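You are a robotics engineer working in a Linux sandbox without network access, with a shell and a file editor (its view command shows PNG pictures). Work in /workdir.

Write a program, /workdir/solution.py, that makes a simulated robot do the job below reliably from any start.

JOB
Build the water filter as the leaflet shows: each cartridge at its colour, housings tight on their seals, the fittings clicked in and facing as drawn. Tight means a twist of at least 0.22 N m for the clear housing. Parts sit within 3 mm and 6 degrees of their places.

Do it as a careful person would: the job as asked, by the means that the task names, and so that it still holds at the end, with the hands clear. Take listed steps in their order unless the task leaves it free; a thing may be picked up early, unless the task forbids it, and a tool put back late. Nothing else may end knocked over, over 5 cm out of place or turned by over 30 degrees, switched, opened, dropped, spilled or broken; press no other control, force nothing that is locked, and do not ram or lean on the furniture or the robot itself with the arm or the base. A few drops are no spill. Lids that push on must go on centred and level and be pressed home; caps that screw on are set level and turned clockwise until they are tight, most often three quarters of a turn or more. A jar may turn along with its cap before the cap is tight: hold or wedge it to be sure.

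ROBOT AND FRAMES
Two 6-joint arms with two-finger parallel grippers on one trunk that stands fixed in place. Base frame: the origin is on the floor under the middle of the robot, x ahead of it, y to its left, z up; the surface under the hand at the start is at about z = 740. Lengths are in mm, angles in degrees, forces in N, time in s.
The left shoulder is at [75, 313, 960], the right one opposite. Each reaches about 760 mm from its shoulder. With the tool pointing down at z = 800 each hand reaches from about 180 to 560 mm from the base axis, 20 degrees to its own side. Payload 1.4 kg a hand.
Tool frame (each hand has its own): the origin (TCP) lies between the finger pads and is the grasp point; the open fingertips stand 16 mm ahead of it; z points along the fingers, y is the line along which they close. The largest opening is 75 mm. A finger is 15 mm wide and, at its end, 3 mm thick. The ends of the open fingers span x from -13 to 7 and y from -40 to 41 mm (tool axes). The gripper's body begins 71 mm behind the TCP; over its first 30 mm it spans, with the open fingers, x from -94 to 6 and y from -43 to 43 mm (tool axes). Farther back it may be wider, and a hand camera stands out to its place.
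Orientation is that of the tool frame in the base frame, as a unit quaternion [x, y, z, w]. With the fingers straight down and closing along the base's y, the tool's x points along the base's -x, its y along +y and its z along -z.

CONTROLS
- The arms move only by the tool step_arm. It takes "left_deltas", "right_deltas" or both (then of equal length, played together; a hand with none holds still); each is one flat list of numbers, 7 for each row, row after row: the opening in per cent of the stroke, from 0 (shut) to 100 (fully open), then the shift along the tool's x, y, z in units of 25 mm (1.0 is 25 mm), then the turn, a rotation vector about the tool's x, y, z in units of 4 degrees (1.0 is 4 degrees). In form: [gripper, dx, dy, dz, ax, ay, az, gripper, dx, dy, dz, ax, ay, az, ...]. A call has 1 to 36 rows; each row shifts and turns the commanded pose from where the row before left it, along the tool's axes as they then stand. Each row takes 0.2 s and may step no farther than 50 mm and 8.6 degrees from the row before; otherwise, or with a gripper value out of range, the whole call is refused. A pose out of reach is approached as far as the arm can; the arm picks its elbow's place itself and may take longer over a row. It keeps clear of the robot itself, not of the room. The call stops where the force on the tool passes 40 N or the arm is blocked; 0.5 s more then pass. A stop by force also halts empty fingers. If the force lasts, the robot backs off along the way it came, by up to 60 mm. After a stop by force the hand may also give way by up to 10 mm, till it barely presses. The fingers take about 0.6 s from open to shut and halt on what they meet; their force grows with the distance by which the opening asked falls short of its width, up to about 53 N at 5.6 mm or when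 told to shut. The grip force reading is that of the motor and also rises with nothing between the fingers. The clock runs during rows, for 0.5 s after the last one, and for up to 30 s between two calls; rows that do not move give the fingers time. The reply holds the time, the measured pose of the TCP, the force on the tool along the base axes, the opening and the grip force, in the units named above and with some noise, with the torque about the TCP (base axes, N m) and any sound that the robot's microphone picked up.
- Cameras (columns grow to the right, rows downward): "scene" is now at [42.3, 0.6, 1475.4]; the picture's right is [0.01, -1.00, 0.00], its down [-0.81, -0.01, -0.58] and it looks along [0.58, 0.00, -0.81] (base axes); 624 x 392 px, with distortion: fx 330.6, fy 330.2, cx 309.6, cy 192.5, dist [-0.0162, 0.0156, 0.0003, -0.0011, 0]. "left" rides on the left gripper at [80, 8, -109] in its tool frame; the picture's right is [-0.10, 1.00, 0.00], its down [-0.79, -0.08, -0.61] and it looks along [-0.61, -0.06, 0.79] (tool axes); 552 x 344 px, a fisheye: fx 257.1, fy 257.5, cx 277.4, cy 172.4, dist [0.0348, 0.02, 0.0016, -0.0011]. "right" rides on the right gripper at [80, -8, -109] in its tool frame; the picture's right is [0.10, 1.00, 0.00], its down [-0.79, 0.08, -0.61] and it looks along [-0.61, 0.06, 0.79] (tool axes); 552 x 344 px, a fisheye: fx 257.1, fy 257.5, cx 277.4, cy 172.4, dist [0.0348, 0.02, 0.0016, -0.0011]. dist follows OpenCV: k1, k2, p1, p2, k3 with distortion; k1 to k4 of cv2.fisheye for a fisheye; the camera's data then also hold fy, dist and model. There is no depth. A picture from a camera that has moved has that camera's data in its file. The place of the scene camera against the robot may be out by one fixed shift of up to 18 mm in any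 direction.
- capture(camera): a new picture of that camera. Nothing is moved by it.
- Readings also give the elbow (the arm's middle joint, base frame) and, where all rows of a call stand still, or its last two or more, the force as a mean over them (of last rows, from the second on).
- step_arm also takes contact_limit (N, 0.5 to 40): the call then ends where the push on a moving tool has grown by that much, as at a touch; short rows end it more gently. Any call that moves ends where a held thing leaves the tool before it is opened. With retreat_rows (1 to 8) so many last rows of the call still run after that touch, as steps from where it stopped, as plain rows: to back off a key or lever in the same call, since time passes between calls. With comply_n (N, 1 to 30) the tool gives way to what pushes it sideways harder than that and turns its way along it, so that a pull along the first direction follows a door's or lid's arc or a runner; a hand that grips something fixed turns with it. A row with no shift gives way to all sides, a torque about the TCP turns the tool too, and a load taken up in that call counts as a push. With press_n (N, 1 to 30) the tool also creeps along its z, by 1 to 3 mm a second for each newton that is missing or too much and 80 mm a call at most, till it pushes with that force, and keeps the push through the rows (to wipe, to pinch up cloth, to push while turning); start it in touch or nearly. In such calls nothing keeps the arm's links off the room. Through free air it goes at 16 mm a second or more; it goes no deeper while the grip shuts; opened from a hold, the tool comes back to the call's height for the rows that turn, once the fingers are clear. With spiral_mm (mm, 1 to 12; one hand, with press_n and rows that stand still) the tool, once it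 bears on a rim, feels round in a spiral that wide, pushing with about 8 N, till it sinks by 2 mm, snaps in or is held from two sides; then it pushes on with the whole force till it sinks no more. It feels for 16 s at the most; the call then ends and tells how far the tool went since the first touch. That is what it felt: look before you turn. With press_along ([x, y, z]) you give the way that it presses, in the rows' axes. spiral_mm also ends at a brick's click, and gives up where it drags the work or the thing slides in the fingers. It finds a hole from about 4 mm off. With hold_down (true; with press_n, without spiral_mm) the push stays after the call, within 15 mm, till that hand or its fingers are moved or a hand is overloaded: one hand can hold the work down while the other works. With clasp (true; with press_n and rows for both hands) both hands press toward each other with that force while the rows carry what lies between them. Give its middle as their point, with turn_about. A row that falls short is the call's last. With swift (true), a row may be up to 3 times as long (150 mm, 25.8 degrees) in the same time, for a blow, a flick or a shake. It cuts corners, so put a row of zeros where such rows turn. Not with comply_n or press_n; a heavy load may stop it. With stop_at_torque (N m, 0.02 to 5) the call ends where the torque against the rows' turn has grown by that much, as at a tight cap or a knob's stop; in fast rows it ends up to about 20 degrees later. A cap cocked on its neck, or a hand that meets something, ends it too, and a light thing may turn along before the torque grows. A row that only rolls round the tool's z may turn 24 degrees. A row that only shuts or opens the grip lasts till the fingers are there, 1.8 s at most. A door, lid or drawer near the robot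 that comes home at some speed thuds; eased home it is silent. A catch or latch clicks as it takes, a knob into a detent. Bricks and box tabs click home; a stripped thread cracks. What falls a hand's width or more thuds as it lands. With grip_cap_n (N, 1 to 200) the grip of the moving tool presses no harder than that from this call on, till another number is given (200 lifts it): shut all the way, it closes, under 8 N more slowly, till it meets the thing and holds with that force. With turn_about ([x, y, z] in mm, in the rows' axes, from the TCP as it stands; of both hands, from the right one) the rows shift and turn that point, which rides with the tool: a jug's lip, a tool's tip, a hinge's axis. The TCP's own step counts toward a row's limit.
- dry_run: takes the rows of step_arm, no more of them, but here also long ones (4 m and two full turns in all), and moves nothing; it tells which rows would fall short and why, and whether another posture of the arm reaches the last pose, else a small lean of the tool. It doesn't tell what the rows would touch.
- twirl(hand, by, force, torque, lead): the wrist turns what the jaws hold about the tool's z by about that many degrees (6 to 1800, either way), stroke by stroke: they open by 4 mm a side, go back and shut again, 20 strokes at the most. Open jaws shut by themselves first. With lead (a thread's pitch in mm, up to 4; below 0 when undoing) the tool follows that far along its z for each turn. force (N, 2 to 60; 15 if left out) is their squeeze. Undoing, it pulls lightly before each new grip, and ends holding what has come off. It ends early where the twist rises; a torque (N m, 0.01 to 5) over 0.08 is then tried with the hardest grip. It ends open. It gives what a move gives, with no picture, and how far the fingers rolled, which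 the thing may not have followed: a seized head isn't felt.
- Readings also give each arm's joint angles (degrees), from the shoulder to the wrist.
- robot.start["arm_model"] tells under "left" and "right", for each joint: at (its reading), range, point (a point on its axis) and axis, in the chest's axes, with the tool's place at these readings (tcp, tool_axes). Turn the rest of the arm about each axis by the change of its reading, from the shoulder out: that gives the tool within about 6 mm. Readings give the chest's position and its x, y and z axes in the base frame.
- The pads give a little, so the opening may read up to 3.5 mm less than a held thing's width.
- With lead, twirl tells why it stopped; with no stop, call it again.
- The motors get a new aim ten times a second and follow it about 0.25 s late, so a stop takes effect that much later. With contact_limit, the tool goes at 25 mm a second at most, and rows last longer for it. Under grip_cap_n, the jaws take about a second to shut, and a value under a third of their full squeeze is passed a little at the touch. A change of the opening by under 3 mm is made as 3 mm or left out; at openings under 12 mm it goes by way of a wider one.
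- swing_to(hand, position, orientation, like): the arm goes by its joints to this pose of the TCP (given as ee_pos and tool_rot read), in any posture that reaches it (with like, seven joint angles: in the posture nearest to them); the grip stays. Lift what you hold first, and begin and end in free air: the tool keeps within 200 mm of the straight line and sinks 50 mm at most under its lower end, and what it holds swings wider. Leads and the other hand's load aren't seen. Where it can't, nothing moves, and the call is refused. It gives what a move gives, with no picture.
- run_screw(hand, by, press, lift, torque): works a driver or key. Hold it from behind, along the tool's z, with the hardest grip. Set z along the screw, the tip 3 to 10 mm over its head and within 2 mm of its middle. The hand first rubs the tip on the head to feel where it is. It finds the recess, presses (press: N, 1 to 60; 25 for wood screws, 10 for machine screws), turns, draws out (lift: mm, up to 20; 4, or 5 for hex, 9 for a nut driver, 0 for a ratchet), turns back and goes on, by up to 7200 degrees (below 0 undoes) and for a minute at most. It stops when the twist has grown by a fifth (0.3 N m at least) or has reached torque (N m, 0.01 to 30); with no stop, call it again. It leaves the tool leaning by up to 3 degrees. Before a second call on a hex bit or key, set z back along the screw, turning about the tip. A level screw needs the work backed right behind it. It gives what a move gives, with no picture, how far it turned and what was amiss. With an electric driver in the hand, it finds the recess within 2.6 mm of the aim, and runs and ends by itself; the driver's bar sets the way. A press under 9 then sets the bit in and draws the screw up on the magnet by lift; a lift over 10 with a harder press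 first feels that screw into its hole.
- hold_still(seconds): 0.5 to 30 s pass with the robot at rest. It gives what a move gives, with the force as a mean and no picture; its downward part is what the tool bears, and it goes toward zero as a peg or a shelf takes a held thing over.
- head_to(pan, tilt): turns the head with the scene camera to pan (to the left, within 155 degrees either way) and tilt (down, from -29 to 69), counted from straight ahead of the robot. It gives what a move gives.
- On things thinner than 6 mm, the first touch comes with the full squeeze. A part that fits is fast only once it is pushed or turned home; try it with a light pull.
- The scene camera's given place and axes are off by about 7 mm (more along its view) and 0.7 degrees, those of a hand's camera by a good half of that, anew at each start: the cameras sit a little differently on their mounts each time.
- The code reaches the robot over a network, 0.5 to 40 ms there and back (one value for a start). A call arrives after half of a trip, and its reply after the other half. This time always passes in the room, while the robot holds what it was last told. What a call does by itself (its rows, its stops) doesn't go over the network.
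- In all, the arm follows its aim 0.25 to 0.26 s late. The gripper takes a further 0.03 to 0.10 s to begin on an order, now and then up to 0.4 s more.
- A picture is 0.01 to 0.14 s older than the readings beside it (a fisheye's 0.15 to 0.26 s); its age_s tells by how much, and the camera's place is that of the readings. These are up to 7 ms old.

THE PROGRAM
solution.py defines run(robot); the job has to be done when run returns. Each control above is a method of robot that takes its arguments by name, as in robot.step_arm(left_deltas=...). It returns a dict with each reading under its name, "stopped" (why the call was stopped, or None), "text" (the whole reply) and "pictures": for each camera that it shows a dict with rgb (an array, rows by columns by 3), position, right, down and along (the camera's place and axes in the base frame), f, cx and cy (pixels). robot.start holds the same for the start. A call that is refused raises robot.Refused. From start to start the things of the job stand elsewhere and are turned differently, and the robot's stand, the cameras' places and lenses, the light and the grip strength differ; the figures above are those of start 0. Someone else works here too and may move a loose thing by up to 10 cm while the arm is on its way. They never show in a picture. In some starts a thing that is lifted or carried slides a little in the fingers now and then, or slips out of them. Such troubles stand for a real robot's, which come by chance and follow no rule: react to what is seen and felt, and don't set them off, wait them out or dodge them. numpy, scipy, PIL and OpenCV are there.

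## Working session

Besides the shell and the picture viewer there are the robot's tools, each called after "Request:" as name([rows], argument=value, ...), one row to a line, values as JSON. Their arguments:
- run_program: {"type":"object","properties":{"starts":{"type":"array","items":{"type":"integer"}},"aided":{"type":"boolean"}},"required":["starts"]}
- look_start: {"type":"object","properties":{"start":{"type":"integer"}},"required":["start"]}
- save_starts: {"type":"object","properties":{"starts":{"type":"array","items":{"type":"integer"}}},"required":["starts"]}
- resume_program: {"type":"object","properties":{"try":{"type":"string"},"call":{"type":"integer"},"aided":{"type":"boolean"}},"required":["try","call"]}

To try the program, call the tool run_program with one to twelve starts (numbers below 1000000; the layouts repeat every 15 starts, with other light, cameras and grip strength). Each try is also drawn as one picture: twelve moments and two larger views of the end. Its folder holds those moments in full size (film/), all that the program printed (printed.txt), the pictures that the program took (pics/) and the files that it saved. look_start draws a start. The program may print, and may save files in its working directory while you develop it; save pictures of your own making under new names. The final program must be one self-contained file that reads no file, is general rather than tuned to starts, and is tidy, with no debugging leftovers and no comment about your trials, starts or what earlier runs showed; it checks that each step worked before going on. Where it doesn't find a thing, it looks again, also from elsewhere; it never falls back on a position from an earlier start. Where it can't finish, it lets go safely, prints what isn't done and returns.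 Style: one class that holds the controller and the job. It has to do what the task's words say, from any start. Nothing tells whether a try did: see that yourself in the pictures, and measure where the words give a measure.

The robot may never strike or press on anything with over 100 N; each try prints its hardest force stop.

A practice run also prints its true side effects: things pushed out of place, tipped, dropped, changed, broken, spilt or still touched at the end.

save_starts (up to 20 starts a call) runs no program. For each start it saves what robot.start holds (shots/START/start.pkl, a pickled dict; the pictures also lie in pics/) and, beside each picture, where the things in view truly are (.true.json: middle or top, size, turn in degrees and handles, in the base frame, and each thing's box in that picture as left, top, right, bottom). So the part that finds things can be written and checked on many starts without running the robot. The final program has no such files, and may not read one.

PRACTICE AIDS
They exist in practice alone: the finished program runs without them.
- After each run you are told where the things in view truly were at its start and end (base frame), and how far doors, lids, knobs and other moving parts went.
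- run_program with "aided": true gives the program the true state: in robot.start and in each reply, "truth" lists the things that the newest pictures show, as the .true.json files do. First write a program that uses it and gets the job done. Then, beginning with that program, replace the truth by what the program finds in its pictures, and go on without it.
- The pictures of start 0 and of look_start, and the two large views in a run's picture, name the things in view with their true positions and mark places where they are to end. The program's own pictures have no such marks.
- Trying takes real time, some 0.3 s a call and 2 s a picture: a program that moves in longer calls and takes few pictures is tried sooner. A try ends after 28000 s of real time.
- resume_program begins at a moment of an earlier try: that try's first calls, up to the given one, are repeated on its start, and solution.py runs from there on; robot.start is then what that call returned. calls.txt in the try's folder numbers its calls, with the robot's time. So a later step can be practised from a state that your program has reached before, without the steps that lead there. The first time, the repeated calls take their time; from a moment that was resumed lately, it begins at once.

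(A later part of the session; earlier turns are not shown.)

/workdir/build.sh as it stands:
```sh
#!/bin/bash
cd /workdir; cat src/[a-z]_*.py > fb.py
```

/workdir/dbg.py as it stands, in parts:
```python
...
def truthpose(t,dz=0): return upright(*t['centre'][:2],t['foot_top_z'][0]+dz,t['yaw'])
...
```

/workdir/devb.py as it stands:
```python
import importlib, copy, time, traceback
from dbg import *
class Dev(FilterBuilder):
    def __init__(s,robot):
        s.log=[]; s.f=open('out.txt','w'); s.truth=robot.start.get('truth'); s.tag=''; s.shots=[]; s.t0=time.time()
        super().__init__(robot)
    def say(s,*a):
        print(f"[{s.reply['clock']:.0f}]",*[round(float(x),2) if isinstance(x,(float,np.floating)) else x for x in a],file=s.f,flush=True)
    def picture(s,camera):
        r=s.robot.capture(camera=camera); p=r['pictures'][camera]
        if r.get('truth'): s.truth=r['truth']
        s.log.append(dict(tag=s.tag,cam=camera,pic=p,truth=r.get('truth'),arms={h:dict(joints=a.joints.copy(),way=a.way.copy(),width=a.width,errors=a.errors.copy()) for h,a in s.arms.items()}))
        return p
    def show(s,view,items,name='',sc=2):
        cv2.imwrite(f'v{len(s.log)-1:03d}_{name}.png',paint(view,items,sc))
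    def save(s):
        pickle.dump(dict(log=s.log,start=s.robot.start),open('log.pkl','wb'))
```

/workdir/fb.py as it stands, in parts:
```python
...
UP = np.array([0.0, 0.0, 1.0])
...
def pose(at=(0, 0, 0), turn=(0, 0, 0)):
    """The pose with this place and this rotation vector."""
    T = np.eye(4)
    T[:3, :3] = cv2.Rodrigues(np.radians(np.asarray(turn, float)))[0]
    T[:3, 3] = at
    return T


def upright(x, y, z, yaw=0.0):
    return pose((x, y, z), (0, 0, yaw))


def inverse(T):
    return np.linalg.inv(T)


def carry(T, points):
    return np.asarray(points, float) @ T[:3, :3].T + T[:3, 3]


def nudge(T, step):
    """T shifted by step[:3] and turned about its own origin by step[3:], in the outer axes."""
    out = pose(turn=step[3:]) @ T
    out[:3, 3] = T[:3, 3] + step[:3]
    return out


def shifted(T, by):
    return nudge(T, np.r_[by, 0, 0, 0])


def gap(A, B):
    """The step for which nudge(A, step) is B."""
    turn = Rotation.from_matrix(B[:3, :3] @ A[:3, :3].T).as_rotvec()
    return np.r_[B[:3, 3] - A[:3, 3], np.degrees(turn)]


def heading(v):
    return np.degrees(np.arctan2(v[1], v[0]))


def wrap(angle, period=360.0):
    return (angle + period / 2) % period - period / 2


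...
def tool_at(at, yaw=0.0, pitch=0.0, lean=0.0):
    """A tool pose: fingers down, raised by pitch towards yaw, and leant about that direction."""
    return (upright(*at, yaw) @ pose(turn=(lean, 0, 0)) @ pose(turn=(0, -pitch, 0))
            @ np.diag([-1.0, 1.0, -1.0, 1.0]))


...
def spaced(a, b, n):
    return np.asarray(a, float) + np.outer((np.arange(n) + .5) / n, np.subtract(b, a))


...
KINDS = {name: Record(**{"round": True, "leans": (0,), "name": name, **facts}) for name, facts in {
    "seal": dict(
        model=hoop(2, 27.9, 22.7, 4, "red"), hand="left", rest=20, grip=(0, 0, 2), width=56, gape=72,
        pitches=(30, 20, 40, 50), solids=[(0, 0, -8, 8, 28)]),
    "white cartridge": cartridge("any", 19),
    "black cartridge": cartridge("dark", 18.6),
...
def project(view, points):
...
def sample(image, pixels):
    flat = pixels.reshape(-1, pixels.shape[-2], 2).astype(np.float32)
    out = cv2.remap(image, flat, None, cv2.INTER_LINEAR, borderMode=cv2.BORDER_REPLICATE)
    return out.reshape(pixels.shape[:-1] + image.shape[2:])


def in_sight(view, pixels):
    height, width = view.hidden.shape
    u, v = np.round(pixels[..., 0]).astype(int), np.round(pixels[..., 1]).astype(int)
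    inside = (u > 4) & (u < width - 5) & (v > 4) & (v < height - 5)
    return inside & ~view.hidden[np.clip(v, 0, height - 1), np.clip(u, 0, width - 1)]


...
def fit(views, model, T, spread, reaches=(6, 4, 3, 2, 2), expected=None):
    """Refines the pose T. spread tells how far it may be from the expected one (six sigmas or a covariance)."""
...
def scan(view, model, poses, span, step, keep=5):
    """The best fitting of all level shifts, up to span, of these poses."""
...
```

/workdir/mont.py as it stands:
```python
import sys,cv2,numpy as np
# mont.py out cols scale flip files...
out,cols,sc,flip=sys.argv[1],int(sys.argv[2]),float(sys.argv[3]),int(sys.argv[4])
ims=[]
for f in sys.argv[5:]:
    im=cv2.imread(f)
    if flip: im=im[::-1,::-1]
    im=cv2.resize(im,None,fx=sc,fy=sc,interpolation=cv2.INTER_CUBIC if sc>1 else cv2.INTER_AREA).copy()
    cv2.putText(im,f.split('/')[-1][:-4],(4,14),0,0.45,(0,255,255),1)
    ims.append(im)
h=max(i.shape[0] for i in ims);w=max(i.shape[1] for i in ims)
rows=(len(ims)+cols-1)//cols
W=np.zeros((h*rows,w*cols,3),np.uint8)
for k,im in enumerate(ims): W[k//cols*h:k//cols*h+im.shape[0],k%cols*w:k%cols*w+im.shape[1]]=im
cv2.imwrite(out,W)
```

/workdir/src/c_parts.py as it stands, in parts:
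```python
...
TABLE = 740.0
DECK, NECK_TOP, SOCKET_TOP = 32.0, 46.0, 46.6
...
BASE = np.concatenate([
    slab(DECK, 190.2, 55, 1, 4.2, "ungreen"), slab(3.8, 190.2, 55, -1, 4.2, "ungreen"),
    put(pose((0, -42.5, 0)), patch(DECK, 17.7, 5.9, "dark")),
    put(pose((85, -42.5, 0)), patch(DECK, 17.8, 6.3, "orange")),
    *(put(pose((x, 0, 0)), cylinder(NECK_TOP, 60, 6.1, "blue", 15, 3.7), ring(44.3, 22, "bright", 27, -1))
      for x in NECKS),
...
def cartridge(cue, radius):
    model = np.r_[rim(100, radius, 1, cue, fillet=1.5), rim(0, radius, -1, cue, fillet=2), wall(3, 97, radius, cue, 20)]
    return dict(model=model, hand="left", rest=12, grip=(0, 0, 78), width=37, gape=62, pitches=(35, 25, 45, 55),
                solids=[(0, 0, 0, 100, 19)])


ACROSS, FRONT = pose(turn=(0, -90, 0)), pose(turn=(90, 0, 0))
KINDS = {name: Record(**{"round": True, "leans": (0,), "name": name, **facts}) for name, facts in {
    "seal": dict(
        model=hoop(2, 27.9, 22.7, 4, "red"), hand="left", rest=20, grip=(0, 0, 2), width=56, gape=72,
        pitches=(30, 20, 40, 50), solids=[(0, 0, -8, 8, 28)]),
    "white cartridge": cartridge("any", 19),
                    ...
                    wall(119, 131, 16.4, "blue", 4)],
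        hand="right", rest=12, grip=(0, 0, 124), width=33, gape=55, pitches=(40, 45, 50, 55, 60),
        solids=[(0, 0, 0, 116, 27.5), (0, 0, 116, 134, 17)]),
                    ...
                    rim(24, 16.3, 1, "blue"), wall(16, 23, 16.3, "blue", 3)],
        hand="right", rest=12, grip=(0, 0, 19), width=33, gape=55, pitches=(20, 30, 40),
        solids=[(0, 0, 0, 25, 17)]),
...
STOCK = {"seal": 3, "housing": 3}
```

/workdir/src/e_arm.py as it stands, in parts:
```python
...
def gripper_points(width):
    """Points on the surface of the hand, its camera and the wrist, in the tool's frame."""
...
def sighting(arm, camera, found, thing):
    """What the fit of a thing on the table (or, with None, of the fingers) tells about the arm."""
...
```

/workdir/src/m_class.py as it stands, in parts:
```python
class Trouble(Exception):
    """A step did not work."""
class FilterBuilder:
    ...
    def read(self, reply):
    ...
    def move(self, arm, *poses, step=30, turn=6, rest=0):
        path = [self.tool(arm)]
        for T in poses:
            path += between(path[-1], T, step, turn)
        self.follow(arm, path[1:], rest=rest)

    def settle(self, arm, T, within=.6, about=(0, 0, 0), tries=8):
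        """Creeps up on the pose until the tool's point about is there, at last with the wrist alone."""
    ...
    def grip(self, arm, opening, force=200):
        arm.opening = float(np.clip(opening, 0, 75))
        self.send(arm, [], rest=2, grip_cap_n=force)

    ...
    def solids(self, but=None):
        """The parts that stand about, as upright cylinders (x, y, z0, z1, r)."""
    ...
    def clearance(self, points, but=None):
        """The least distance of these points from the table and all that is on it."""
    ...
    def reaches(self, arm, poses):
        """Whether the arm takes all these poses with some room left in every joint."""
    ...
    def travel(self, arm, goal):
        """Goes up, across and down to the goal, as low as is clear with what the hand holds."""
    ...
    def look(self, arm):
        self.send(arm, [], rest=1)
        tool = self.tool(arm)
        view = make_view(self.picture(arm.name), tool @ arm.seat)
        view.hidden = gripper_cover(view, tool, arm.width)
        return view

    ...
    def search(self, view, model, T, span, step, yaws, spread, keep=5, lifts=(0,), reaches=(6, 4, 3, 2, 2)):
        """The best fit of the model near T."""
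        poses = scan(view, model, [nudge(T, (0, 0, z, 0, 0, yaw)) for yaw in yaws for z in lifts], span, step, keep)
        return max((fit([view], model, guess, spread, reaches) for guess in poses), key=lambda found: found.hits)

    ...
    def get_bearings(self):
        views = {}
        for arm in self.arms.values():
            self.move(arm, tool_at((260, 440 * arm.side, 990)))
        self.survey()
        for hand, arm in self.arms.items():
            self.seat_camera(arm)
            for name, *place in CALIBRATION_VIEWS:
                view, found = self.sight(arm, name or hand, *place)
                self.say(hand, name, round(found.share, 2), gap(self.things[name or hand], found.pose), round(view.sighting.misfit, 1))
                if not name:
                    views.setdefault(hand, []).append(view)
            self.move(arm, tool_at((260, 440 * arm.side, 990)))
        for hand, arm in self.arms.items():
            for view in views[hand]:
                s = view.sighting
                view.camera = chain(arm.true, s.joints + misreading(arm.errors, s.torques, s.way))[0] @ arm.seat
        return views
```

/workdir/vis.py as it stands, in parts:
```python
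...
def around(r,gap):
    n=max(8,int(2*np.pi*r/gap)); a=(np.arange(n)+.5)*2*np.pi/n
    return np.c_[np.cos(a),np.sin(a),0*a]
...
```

Request:
run_program(starts=[7], aided=true)

```text
start 7: the program ran to its end; ended at 144 s after 136 calls; force stops 0; side effects: none; picture: runs/014_start7/film.png
truly, at the start (base frame, mm): filter base middle [513.0, 5.0, 770.0], turned -84.0 degrees; red seal middle [355.0, 423.0, 762.0], turned -87.0 degrees; sediment cartridge middle [543.0, 349.0, 802.0], turned -87.0 degrees; red seal middle [360.0, 340.0, 762.0], turned -87.0 degrees; carbon cartridge middle [548.0, 265.0, 802.0], turned -87.0 degrees; red seal middle [364.0, 256.0, 762.0], turned -87.0 degrees; mineral cartridge middle [539.0, 433.0, 802.0], turned -87.0 degrees; clear housing middle [535.0, -257.0, 819.0], turned -92.0 degrees; clear housing middle [532.0, -341.0, 819.0], turned -92.0 degrees; clear housing middle [529.0, -425.0, 819.0], turned -92.0 degrees; inlet elbow middle [448.0, 403.0, 776.0], turned -87.0 degrees; pressure gauge middle [454.0, 294.0, 787.0], turned -87.0 degrees; swan-neck spout middle [413.0, -306.0, 827.0], turned -92.0 degrees; tap wheel middle [409.0, -407.0, 764.0], turned -92.0 degrees; housing board middle [472.0, -339.0, 754.0], turned -92.0 degrees; cartridge board middle [451.0, 344.0, 754.0], turned -87.0 degrees
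truly, at the end (base frame, mm): filter base middle [513.0, 5.0, 770.0], turned -84.0 degrees; red seal middle [355.0, 423.0, 762.0], turned -87.0 degrees; sediment cartridge middle [543.0, 349.0, 802.0], turned -87.0 degrees; red seal middle [360.0, 340.0, 762.0], turned -87.0 degrees; carbon cartridge middle [548.0, 265.0, 802.0], turned -87.0 degrees; red seal middle [364.0, 256.0, 762.0], turned -87.0 degrees; mineral cartridge middle [539.0, 433.0, 802.0], turned -87.0 degrees; clear housing middle [535.0, -257.0, 819.0], turned -92.0 degrees; clear housing middle [532.0, -341.0, 819.0], turned -92.0 degrees; clear housing middle [529.0, -425.0, 819.0], turned -92.0 degrees; inlet elbow middle [448.0, 403.0, 776.0], turned -87.0 degrees; pressure gauge middle [454.0, 294.0, 787.0], turned -87.0 degrees; swan-neck spout middle [413.0, -306.0, 827.0], turned -92.0 degrees; tap wheel middle [409.0, -407.0, 764.0], turned -92.0 degrees; cartridge board middle [451.0, 344.0, 754.0], turned -87.0 degrees; housing board middle [472.0, -339.0, 754.0], turned -92.0 degrees
```

```bash
cd /workdir; cat runs/014_start7/out.txt
```

```text
[10] left base 0.76 [-14.47   4.16  -4.14   0.45   1.93  -0.09] 0.1
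[12] left base 0.76 [-2.03 -2.16 -0.1  -0.05  0.14 -1.52] 0.7
[15] left base 0.72 [-0.27 -0.5   0.    0.02 -0.11 -0.28] 0.8
[18] left base 0.69 [ 0.19  0.62  0.56  0.19 -0.28 -0.41] 1.0
[20] left base 0.69 [ 1.31 -0.65  0.15  0.09 -0.08  0.09] 1.6
[22] left base 0.73 [-2.25  0.02 -0.56 -0.02  0.12 -0.18] 2.5
[25] left base 0.77 [ 0.2   0.16 -0.22  0.07 -0.05  0.18] 1.1
[28] left base 0.7 [ 0.71  1.09  0.9  -0.06 -0.05  0.1 ] 1.4
[31] left None 0.75 [-1.13  0.86 -2.33  0.42  0.49  0.07] 2.2
[34] left None 0.78 [-0.57 -0.11  1.13 -0.3  -0.15 -0.07] 3.0
[36] left None 0.68 [-0.08  0.43 -0.82  0.27 -0.01  0.03] 1.4
[39] left None 0.75 [-2.33  0.16  0.33  0.15  0.03  0.15] 3.1
[48] right base 0.78 [ 7.96 21.35  8.13  2.53 -1.8  -0.14] 0.1
[50] right base 0.78 [ 0.07 -1.08 -0.19 -0.1   0.28  0.11] 0.9
[53] right base 0.74 [ 1.38 -1.83 -0.13 -0.12  0.07 -0.26] 3.3
[55] right base 0.71 [ 0.69  2.73  1.47  0.04 -0.17 -0.01] 1.9
[58] right base 0.75 [-0.18 -0.57 -0.2   0.03 -0.31 -0.06] 2.2
[60] right base 0.78 [-2.44 -0.25 -1.44 -0.05  0.36 -0.01] 3.3
[63] right base 0.8 [ 0.05  0.67  0.29  0.06 -0.2  -0.1 ] 1.2
[66] right base 0.74 [ 0.53  0.09  1.65  0.04 -0.19 -0.02] 1.1
[69] right None 0.66 [-0.61  0.08 -2.06 -0.41 -0.21 -0.02] 1.7
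[72] right None 0.7 [ 0.27 -0.11  0.47 -0.03 -0.14 -0.09] 0.7
[75] right None 0.69 [ 2.23  0.19 -1.7  -0.49  0.03 -0.15] 6.4
[78] right None 0.77 [ 0.69 -1.18 -0.25 -0.25  0.62  0.03] 4.0
[80] [np.float64(0.9), np.float64(1.2), np.float64(1.4), np.float64(1.4), np.float64(1.9), np.float64(1.6), np.float64(2.6), np.float64(1.7), np.float64(1.7), np.float64(5.0), np.float64(3.0), np.float64(2.3), np.float64(3.0), np.float64(1.4), np.float64(2.1), np.float64(1.9), np.float64(5.6), np.float64(2.4), np.float64(2.4), np.float64(3.2), np.float64(1.6), np.float64(1.3), np.float64(2.8), np.float64(3.8), np.float64(5.5), np.float64(4.0)]
[80] base [-5.02 -8.31  0.14  0.    0.   -1.42]
[80] left [ 5.41 -6.93  0.14  0.    0.   -1.08]
[80] right [-7.22 -6.22  0.14  0.    0.   -1.08]
[80] [ 1.42 -0.28 -0.14 -1.37  1.31  2.06 -3.12 -2.07  3.94 -0.32 -0.17  0.15  0.    0.07  0.03  0.2   0.85 -0.   -4.    0.59  0.02  0.05 -0.7  -0.09]
[80] [-0.45 -0.47  0.58  2.7   0.57 -0.46  3.84 -1.43 -5.87 -0.4  -0.22 -0.05  0.    0.07  0.02  0.1   0.69 -0.    4.   -0.59 -1.27 -0.53 -0.85 -0.04]
[89] settle [-0.52  0.05 -6.86] [0.52 0.38 0.66 0.59 0.59] [-0.83 -0.39 -0.77 -0.01]
[91] settle [2.4  5.84 0.  ] [6.31 1.76 0.09 0.09 0.09] [ 0.32  0.26 -0.26  0.04]
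[94] settle [-1.34 -1.55 -2.48] [2.05 1.77 0.11 0.11 0.11] [-0.58  0.21  0.38  0.05]
[97] settle [ 1.87  3.73 -0.71] [4.17 0.6  0.06 0.06 0.06] [-0.48  0.24 -0.1   0.03]
[102] settle [-0.54  2.12 -5.88] [2.19 0.61 0.68 0.91 0.43] [ 0.36 -0.17 -0.05  0.04]
[104] settle [-1.17 -2.64 -1.06] [2.88 0.44 0.44 0.44 0.44] [-1.11 -0.04 -0.06  0.04]
[118] settle [-3.57 -2.11 -3.04] [4.14 1.43 1.97 3.01 0.  ] [ 0.37  0.38 -0.51 -0.01]
[121] settle [ 0.82 -0.59 -2.18] [1.02 2.65 0.18 0.18 0.18] [-1.02 -0.35  0.38 -0.02]
[126] settle [ 1.05 -3.66 -3.35] [3.81 1.69 2.84 2.01 0.54] [ 1.01 -0.08  0.29 -0.16]
[130] settle [ 1.57 -1.51  1.72] [2.18 1.27 0.63 0.58 0.58] [-0.7   0.36 -0.4  -0.03]
[134] settle [ 0.77 -4.17 -4.1 ] [4.24 2.99 1.49 0.78 1.12] [-0.45 -0.43  0.75  0.11]
[139] settle [-3.34 -0.36 -2.03] [3.36 0.74 0.91 0.85 0.05] [ 0.09  0.25 -0.79  0.01]
```

```bash
cd /workdir; cat > t17.py <<'EOF'
from dbg import *
import time,sys
views,things,TR=pickle.load(open('runs/014_start7/views.pkl','rb'))
TRN={'seal':'red seal','white cartridge':'sediment cartridge','black cartridge':'carbon cartridge','orange cartridge':'mineral cartridge','housing':'clear housing','spout':'swan-neck spout','elbow':'inlet elbow','gauge':'pressure gauge','wheel':'tap wheel'}
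for n,k in KINDS.items():
    t=time.time(); V=views[k.hand]; B=things[k.hand]; T=shifted(B,k.rest*UP)
    G=[]
    for v in (V[1],V[3]):
        G+=scan(v,k.model,[nudge(T,(0,0,0,0,0,y)) for y in ((0,) if k.round else (-15,0,15))],170,2.5,8)
    F=[fit(V,k.model,g,(4,4,2,.5,.5,.01 if k.round else 8),(4,3,2,2)) for g in G]; F.sort(key=lambda f:-f.share); out=[]
    for f in F:
        if all(np.linalg.norm(gap(f.pose,o.pose)[:2])>12 for o in out): out.append(f)
    print(n.ljust(17),round(time.time()-t,1),*[f'{carry(inverse(B),f.pose[:3,3]).round(1)} {heading((inverse(B)@f.pose)[:3,0]):.0f} {f.share:.2f} |' for f in out[:5]])
EOF
python3 t17.py
```

```text
seal              0.6 [ -0.  -93.6  21.4] -0 0.82 | [ 84.4 -93.4  21.2] -0 0.82 | [-84.5 -93.6  21.4] -0 0.81 | [ -42.2 -119.9   21.6] -0 0.22 | [  42.1 -119.6   21.5] -0 0.20 |
white cartridge   0.5 [84.2 93.3 11.4] 0 0.84 | [-85.   92.3  11.8] -0 0.81 | [-0.6 91.9 13.1] -0 0.68 | [ 91.2 114.2  10.7] 0 0.27 | [69.5 49.8 15.5] -0 0.25 |
black cartridge   0.5 [84.2 92.8 11.7] 0 0.86 | [-84.9  92.   11.2] -0 0.72 | [70.7 53.3 14.2] -0 0.19 | [-79.2  48.9  13.9] -0 0.17 | [50.5  8.2 11.9] -0 0.16 |
orange cartridge  0.5 [-84.9  92.   12. ] -0 0.85 | [-75.7 -97.3  18.4] 0 0.15 | [ 73.5 -93.1  10.6] -0 0.14 | [ -7.2 -99.5  14.2] -0 0.14 | [ -10.2 -164.7   10.8] -0 0.14 |
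housing           0.5 [85.1 58.3 14.8] -0 0.75 | [ 1.1 58.4 15.1] -0 0.68 | [-83.4  58.4  14.6] -0 0.63 | [-2.1 94.8 14.1] 0 0.12 | [ 91.3 109.6  12.4] -0 0.11 |
spout             1.1 [-58.6 -62.5  13.2] -2 0.50 | [-26.2  39.4  14.2] 26 0.28 | [-32.3  52.1   9.6] -4 0.24 | [-59.5 -38.4  16.1] -15 0.21 | [-50.3 -86.6  13.1] -15 0.18 |
elbow             0.9 [-50.8  -1.9  14.6] -0 0.56 | [ -81.2 -108.4   11.7] 16 0.25 | [ -67.1 -114.    15.6] -3 0.23 | [   6.  -116.7   15.4] 5 0.21 | [  83.1 -107.3   10. ] -5 0.20 |
gauge             1.0 [50.  -1.7 13.9] -0 0.72 | [  -8.6 -122.1   12.9] -1 0.19 | [  65.6 -120.9   14.5] -29 0.18 | [156.3 -16.5   9.3] -19 0.17 | [-52.9  -4.4  11.1] -24 0.17 |
wheel             0.4 [ 70.9 -61.9  12.6] -0 0.72 | [-69.3  50.2  12.7] -0 0.26 | [-7.1 44.  12.2] -0 0.21 | [92.4 45.4  6.1] 0 0.20 | [ 3.6 36.8 15.2] 0 0.19 |
```

```bash
cd /workdir; python3 - <<'EOF'
s=open('src/c_parts.py').read()
s=s.replace('''{"round": True, "leans": (0,), "name": name, **facts}''','''{"round": True, "leans": (0,), "name": name, "depth": 3, "squeeze": 200, "entry": 14, **facts}''')
s=s.replace('grip=(0, 0, 2), width=56, gape=72,','grip=(0, 0, 2), depth=10.5, width=56, gape=72, squeeze=3,')
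s=s.replace('grip=(0, 0, 124), width=33,','grip=(0, 0, 125), depth=9, entry=110, width=33,')
s=s.replace('grip=(0, 0, 19), width=33,','grip=(0, 0, 19), depth=7, entry=11, width=33,')
s=s.replace('grip=(0, 0, 78), width=37,','grip=(0, 0, 78), squeeze=25, width=37,')
s=s.replace('solids=[(0, 0, -8, 8, 28)]','solids=[(0, 0, 0, 4, 28)]')
open('src/c_parts.py','w').write(s)
s=open('src/m_class.py').read()
s=s.replace('''                self.say(hand, name, round(found.share, 2), gap(self.things[name or hand], found.pose), round(view.sighting.misfit, 1))
''','')
open('src/m_class.py','w').write(s)
EOF
cat > src/n_job.py <<'EOF'
    def colour_of(self, views, T):
        """The colour of a cartridge at this pose."""
        colours = []
        for view in views:
            pixels = project(view, carry(T, spaced(20 * UP, 85 * UP, 12)))
            colours += list(sample(view.rgb, pixels[None])[0][in_sight(view, pixels)])
        r, g, b = np.median(colours, 0) + 5 if colours else (0, 0, 0)
        return "orange" if r > 1.9 * g else "black" if g < 55 else "white"

    def find(self, kind, views, around, span, count):
        """Up to count upright parts of this kind, the best seen first."""
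        T = upright(*around[:2, 3], TABLE + kind.rest, heading(around[:3, 0]))
        turned = [nudge(T, (0, 0, 0, 0, 0, yaw)) for yaw in ((0,) if kind.round else (-15, 0, 15))]
        guesses = [G for view in views[1::2] for G in scan(view, kind.model, turned, span, 2.5, 8)]
        spread = (4, 4, 2, .5, .5, .01 if kind.round else 8)
        out = []
        for found in sorted((fit(views, kind.model, G, spread, (4, 3, 2, 2)) for G in guesses), key=lambda f: -f.share):
            if found.share < .36 or any(np.linalg.norm(gap(found.pose, T)[:2]) < 15 for T in out):
                continue
            if "cartridge" not in kind.name or self.colour_of(views, found.pose) in kind.name:
                out.append(found.pose)
        return out[:count]

    def take_stock(self, views):
        for kind in KINDS.values():
            for T in self.find(kind, views[kind.hand], self.things[kind.hand], 170, STOCK.get(kind.name, 1)):
                self.parts.append(Record(kind=kind, pose=T, state="loose", in_hand=None))

    # ------------------------------------------------------------ handling

    def hold_pose(self, kind, T, yaw, pitch, lean):
        """The tool's pose for holding a part that is at T."""
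        if kind.round:
            return tool_at(carry(T, kind.grip), yaw, pitch, lean) @ pose((0, 0, -kind.depth))
        return T @ tool_at(kind.grip, 90, pitch, lean) @ pose((0, 0, -kind.depth))

    def backed_off(self, tool, by=50):
        return shifted(tool @ pose((0, 0, -by)), .2 * by * UP)

    def best_yaw(self, arm, part, T, pitch, lean, rise):
        """The best way to face a part at T with the hand at this pitch, and its cost."""
        ahead, points = heading(T[:3, 3] - arm.points[0]), gripper_points(part.kind.gape)
        options = []
        for turn in range(-56, 57, 8) if part.kind.round else (0,):
            tool = self.hold_pose(part.kind, T, ahead + turn, pitch, lean)
            poses = [self.backed_off(tool), tool, shifted(tool, rise * UP)]
            upper = points[points[:, 2] < -11]
            room = min(self.clearance(carry(P, upper), part) for P in poses + [self.backed_off(tool, 25)])
            if room > 2:
                options.append((abs(turn) / 10 + max(0, 15 - room) ** 2 / 8, ahead + turn, poses))
        for cost, yaw, poses in sorted(options, key=lambda option: option[0])[:8]:
            if self.reaches(arm, poses):
                return cost, yaw
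        return np.inf, None

    def plan(self, arm, part, goal):
        """How the hand is to hold the part where it is and at its goal."""
        kind, options = part.kind, []
        for (i, pitch), (j, lean) in product(enumerate(kind.pitches), enumerate(kind.leans)):
            there, yaw_there = self.best_yaw(arm, part, goal, pitch, lean, kind.entry + 18)
            here, yaw_here = self.best_yaw(arm, part, part.pose, pitch, lean, 40) if there < np.inf else (np.inf, 0)
            options.append(Record(cost=here + there + 1.5 * i + j, pitch=pitch, lean=lean, pick=yaw_here, put=yaw_there))
        best = min(options, key=lambda option: option.cost)
        if best.cost == np.inf:
            raise Trouble(f"the {kind.name} cannot be reached")
        return best

    def pick(self, arm, part, goal):
        kind, way = part.kind, self.plan(arm, part, goal)
        self.say("plan", kind.name, way)
        arm.opening = kind.gape
        self.travel(arm, self.backed_off(self.hold_pose(kind, part.pose, way.pick, way.pitch, way.lean)))
        view = self.look(arm)
        view.solids = self.solids(part)
        found = self.search(view, kind.model, part.pose, 10, 1.5, (0,), (3, 3, 2, .5, .5, .01 if kind.round else 3), 3)
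        self.say("before", found.share, found.count, gap(part.pose, found.pose))
        self.show(view, [(kind.model, found.pose)], "before")
        part.pose = found.pose
        tool = self.hold_pose(kind, upright(*part.pose[:3, 3], heading(part.pose[:3, 0])), way.pick, way.pitch, way.lean)
        self.move(arm, self.backed_off(tool, 10), step=12)
        self.move(arm, tool, step=5)
        miss = self.settle(arm, tool, .8)
        self.grip(arm, 0, kind.squeeze)
        self.say("gripped", miss, gap(tool, self.tool(arm)), arm.width, self.reply[arm.name + "_finger_force"])
        part.in_hand, part.state, arm.held = inverse(self.tool(arm)) @ part.pose, "held", part
        self.move(arm, shifted(self.tool(arm), 30 * UP), step=6)
        self.check_hold(arm)
        return way

    def check_hold(self, arm, view=None):
        part, view = arm.held, view or self.look(arm)
        tool = self.tool(arm)
        T = tool @ part.in_hand
        found = fit([view], part.kind.model, T, (3, 3, 3, 3, 3, .01 if part.kind.round else 3), (8, 6, 4, 3, 2, 2))
        self.say("in hand", found.share, found.count, gap(T, found.pose), arm.width)
        self.show(view, [(part.kind.model, found.pose)], "held")
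        part.in_hand, part.pose = inverse(tool) @ found.pose, found.pose
        return found

    def check_base(self, view):
        view.solids = self.solids()
        found = fit([view], BASE, self.things["base"], (4, 4, 2, .3, .3, 1))
        self.say("base", found.share, found.count, gap(self.things["base"], found.pose))
        self.things["base"] = found.pose
        return found

    def tool_for(self, arm, T, way):
        """The tool's pose that brings the held part to T."""
        part = arm.held
        tool = T @ inverse(part.in_hand)
        if part.kind.round:
            turn = wrap(way.put + 90 - heading(tool[:3, 1]))
            tool = T @ upright(0, 0, 0, turn) @ inverse(part.in_hand)
        return tool

    def hover(self, arm, place, way, height):
        """Holds the part that high over its place on the base, as seen from there."""
        self.travel(arm, self.tool_for(arm, self.things["base"] @ shifted(place, height * UP), way))
        view = self.look(arm)
        self.check_hold(arm, view)
        self.check_base(view)
        self.show(view, [(BASE, self.things["base"]), (arm.held.kind.model, arm.held.pose)], "hover")

EOF
./build.sh; cat >> devb.py <<'EOF'
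    def tr(s,name,near=None):
        "true pose relative to the true base"
        T=s.reply.get('truth') or s.truth; b=[t for t in T if t['name']=='filter base']; 
        if b: s.tb=b[0]
        B=truthpose(s.tb); c=[t for t in T if name in t['name'] and 'board' not in t['name']]
        return [(carry(inverse(B),t['centre']).round(1).tolist(),t['tilt'],round(wrap(t['yaw']-s.tb['yaw']))) for t in c if np.abs(carry(inverse(B),t['centre'])[0])<215]
    def F(s,a): return np.array(s.reply.get(a.name+'_mean force',s.reply[a.name+'_wrist_force']))
    def sound(s): return [l for l in s.reply['text'].splitlines() if 'sound' in l.lower() or 'heard' in l.lower() or 'click' in l.lower()]
    def part(s,name,key=None): return min([p for p in s.parts if name in p.kind.name and p.state=='loose'],key=key or (lambda p:0))
EOF
cat > solution.py <<'EOF'
import sys; sys.path.insert(0,'/workdir')
from devb import *
def run(robot):
    d=Dev(robot)
    try:
        d.take_stock(d.get_bearings()); d.say(len(d.parts)); a=d.arms['left']
        for x,sq in zip((85,0,-85),(2,5,10)):
            KINDS['seal'].squeeze=sq
            p=d.part('seal',lambda p:p.pose[1,3]); place=pose((x,0,DECK))
            way=d.pick(a,p,d.things['base']@place); d.hover(a,place,way,28)
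            at=lambda z:d.tool_for(a,d.things['base']@shifted(place,z*UP),way)
            d.move(a,at(17),step=4); d.say('settle',d.settle(a,at(17),.5,p.in_hand[:3,3]))
            d.check_hold(a); d.say(d.tr('seal'))
            for z in (13,10,7):
                d.move(a,at(z),step=2,rest=2); d.say(z,gap(at(z),d.tool(a)),d.F(a),a.width,d.tr('seal'),d.sound())
            d.look(a); d.grip(a,70); d.say('open',d.tr('seal'),d.sound()); a.held=None; p.state='placed'; p.pose=d.things['base']@place
            d.move(a,d.backed_off(d.tool(a))); d.show(d.look(a),[(p.kind.model,p.pose)],'after'); d.say(d.tr('seal'))
    except Exception: d.say(traceback.format_exc())
    finally: d.save()
EOF
```

```text
(no output)
```

Request:
run_program(starts=[7], aided=true)

```text
start 7: the program ran to its end; ended at 203 s after 184 calls; force stops 0; side effects: none; picture: runs/015_start7/film.png
truly, at the start (base frame, mm): filter base middle [513.0, 5.0, 770.0], turned -84.0 degrees; red seal middle [355.0, 423.0, 762.0], turned -87.0 degrees; sediment cartridge middle [543.0, 349.0, 802.0], turned -87.0 degrees; red seal middle [360.0, 340.0, 762.0], turned -87.0 degrees; carbon cartridge middle [548.0, 265.0, 802.0], turned -87.0 degrees; red seal middle [364.0, 256.0, 762.0], turned -87.0 degrees; mineral cartridge middle [539.0, 433.0, 802.0], turned -87.0 degrees; clear housing middle [535.0, -257.0, 819.0], turned -92.0 degrees; clear housing middle [532.0, -341.0, 819.0], turned -92.0 degrees; clear housing middle [529.0, -425.0, 819.0], turned -92.0 degrees; inlet elbow middle [448.0, 403.0, 776.0], turned -87.0 degrees; pressure gauge middle [454.0, 294.0, 787.0], turned -87.0 degrees; swan-neck spout middle [413.0, -306.0, 827.0], turned -92.0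 degrees; tap wheel middle [409.0, -407.0, 764.0], turned -92.0 degrees; housing board middle [472.0, -339.0, 754.0], turned -92.0 degrees; cartridge board middle [451.0, 344.0, 754.0], turned -87.0 degrees
truly, at the end (base frame, mm): filter base middle [513.0, 5.0, 770.0], turned -84.0 degrees; red seal middle [504.0, 89.0, 774.0], turned -135.0 degrees; sediment cartridge middle [543.0, 349.0, 802.0], turned -87.0 degrees; red seal middle [513.0, 5.0, 774.0], turned -129.0 degrees; carbon cartridge middle [548.0, 265.0, 802.0], turned -87.0 degrees; red seal middle [364.0, 256.0, 762.0], turned -87.0 degrees; mineral cartridge middle [539.0, 433.0, 802.0], turned -87.0 degrees; clear housing middle [535.0, -257.0, 819.0], turned -92.0 degrees; clear housing middle [532.0, -341.0, 819.0], turned -92.0 degrees; clear housing middle [529.0, -425.0, 819.0], turned -92.0 degrees; inlet elbow middle [448.0, 403.0, 776.0], turned -87.0 degrees; pressure gauge middle [454.0, 294.0, 787.0], turned -87.0 degrees; swan-neck spout middle [413.0, -306.0, 827.0], turned -92.0 degrees; tap wheel middle [409.0, -407.0, 764.0], turned -92.0 degrees; cartridge board middle [451.0, 344.0, 754.0], turned -87.0 degrees; filter leaflet middle [776.0, 7.0, 873.0], turned -96.0 degrees
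```

```bash
cd /workdir; cat runs/015_start7/out.txt; ls runs/015_start7
```

```text
[79] 13
[79] plan seal namespace(cost=0.0, pitch=30, lean=0, pick=np.float64(-9.305491507439244), put=np.float64(-40.42991237778425))
[91] before 0.67 80 [-0.55  1.1   1.04 -0.4   0.05 -0.  ]
[98] gripped 0.31 [-0.73 -0.38 -1.03  0.12  0.38 -0.08] 44.9 1.8
[100] in hand 0.09 51 [-1.29 -2.05 -0.83 -0.23 -0.28  0.  ] 16.1
[104] in hand 0.01 53 [ 0.09 -1.51  1.68  0.82  0.26 -0.  ] 0.0
[104] base 0.68 184 [-0.07 -0.68 -0.8  -0.04 -0.05 -0.07]
[113] settle 2.99
[114] in hand 0.01 56 [-1.27 -0.65 -1.07 -0.98  0.33  0.01] 0.0
[114] []
[117] 13 [ 2.18  3.86 18.29  0.41 -0.2   0.39] [-4.05  3.89  5.57] 0.0 [] []
[120] 10 [ 1.57  4.37 19.99  0.26 -0.28  0.37] [-2.28  2.9   9.51] 0.0 [] []
[123] 7 [ 3.84  4.58 13.44  0.23 -0.75  0.49] [-2.11  3.11  5.99] 0.0 [] []
[125] open [] []
[127] []
[127] plan seal namespace(cost=0.0, pitch=30, lean=0, pick=np.float64(6.432977277025598), put=np.float64(-34.119293678889164))
[132] before 0.71 80 [-0.56  0.06  1.02 -0.07 -0.01 -0.  ]
[142] gripped 0.47 [-0.34  0.29 -1.08 -0.29 -0.18  0.01] 28.3 5.2
[144] in hand 0.25 40 [ 0.4  -0.33 -0.47  0.61  1.07  0.  ] 28.3
[148] in hand 0.21 40 [-1.22 -1.01  0.46 -1.01 -2.69 -0.03] 28.3
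[148] base 0.58 277 [ 0.63  0.86  0.94  0.03 -0.06 -0.03]
[153] settle 0.49
[154] in hand 0.72 68 [ 1.59  1.18 -0.82 -3.51 -1.73  0.  ] 55.4
[154] [([-0.1, -1.0, 51.0], 4, -45)]
[155] 13 [-1.8   2.32  0.28 -0.17  0.02  0.01] [-2.84  1.96  0.22] 55.4 [([-3.2, -1.7, 48.0], 1, -45)] []
[157] 10 [-1.62  1.98  1.83 -0.01  0.    0.11] [-2.56  2.18  0.49] 55.4 [([-3.2, -1.7, 47.0], 3, -45)] []
[158] 7 [ 0.78  0.61  2.87 -0.18 -0.12  0.12] [-2.83  1.55  0.26] 55.4 [([-1.0, 0.1, 45.0], 4, -45)] []
[160] open [([-0.0, -0.0, 34.0], 0, -45)] []
[162] [([-0.0, -0.0, 34.0], 0, -45)]
[162] plan seal namespace(cost=0.0, pitch=30, lean=0, pick=np.float64(21.54378795370127), put=np.float64(-26.255473349366447))
[168] before 0.67 80 [-0.72 -0.63  1.68 -0.19  0.07  0.  ]
[176] gripped 0.56 [ 1.28  0.66  1.05 -0.49 -0.89 -0.44] 26.6 9.5
[178] in hand 0.17 46 [-0.22  0.17 -0.44 -0.89  1.71  0.01] 26.6
[185] in hand 0.17 47 [-0.42 -0.7   0.06  0.32  0.36  0.  ] 26.6
[185] base 0.57 349 [ 0.77  0.53  0.81 -0.05  0.    0.29]
[194] settle 1.67
[195] in hand 0.71 70 [ 1.13 -0.39 -0.93 -1.71 -1.98 -0.  ] 55.2
[195] [([-87.4, 1.1, 49.0], 3, -50), ([-0.0, -0.0, 34.0], 0, -45)]
[196] 13 [ 0.46  2.94  1.08 -0.18 -0.28  0.49] [-1.81  1.03  0.21] 55.2 [([-89.3, 1.3, 49.0], 0, -50), ([-0.0, -0.0, 34.0], 0, -45)] []
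[198] 10 [-0.27  1.52  3.22 -0.07 -0.23  0.  ] [-1.73  1.02  2.97] 55.2 [([-88.4, 1.2, 48.0], 0, -50), ([-0.0, -0.0, 34.0], 0, -45)] []
[199] 7 [ 0.35  0.74  5.07 -0.11 -0.41  0.06] [-1.74  0.67  1.41] 55.2 [([-86.3, 2.0, 47.0], 1, -50), ([-0.0, -0.0, 34.0], 0, -45)] []
[201] open [([-84.5, -0.2, 34.0], 0, -51), ([-0.0, -0.0, 34.0], 0, -45)] []
[203] [([-84.5, -0.2, 34.0], 0, -51), ([-0.0, -0.0, 34.0], 0, -45)]
calls.txt
film
film.png
log.pkl
out.txt
pics
printed.txt
solution.py
v027_before.png
v028_held.png
v029_held.png
v029_hover.png
v030_held.png
v032_after.png
v033_before.png
v034_held.png
v035_held.png
v035_hover.png
v036_held.png
v038_after.png
v039_before.png
v040_held.png
v041_held.png
v041_hover.png
v042_held.png
v044_after.png
```

```bash
cd /workdir/runs/015_start7; python3 ../../mont.py ../../tmp/a.png 3 0.5 0 v027_before.png v028_held.png v030_held.png v034_held.png v035_hover.png v036_held.png v040_held.png v042_held.png v044_after.png
```

```text
(no output)
```

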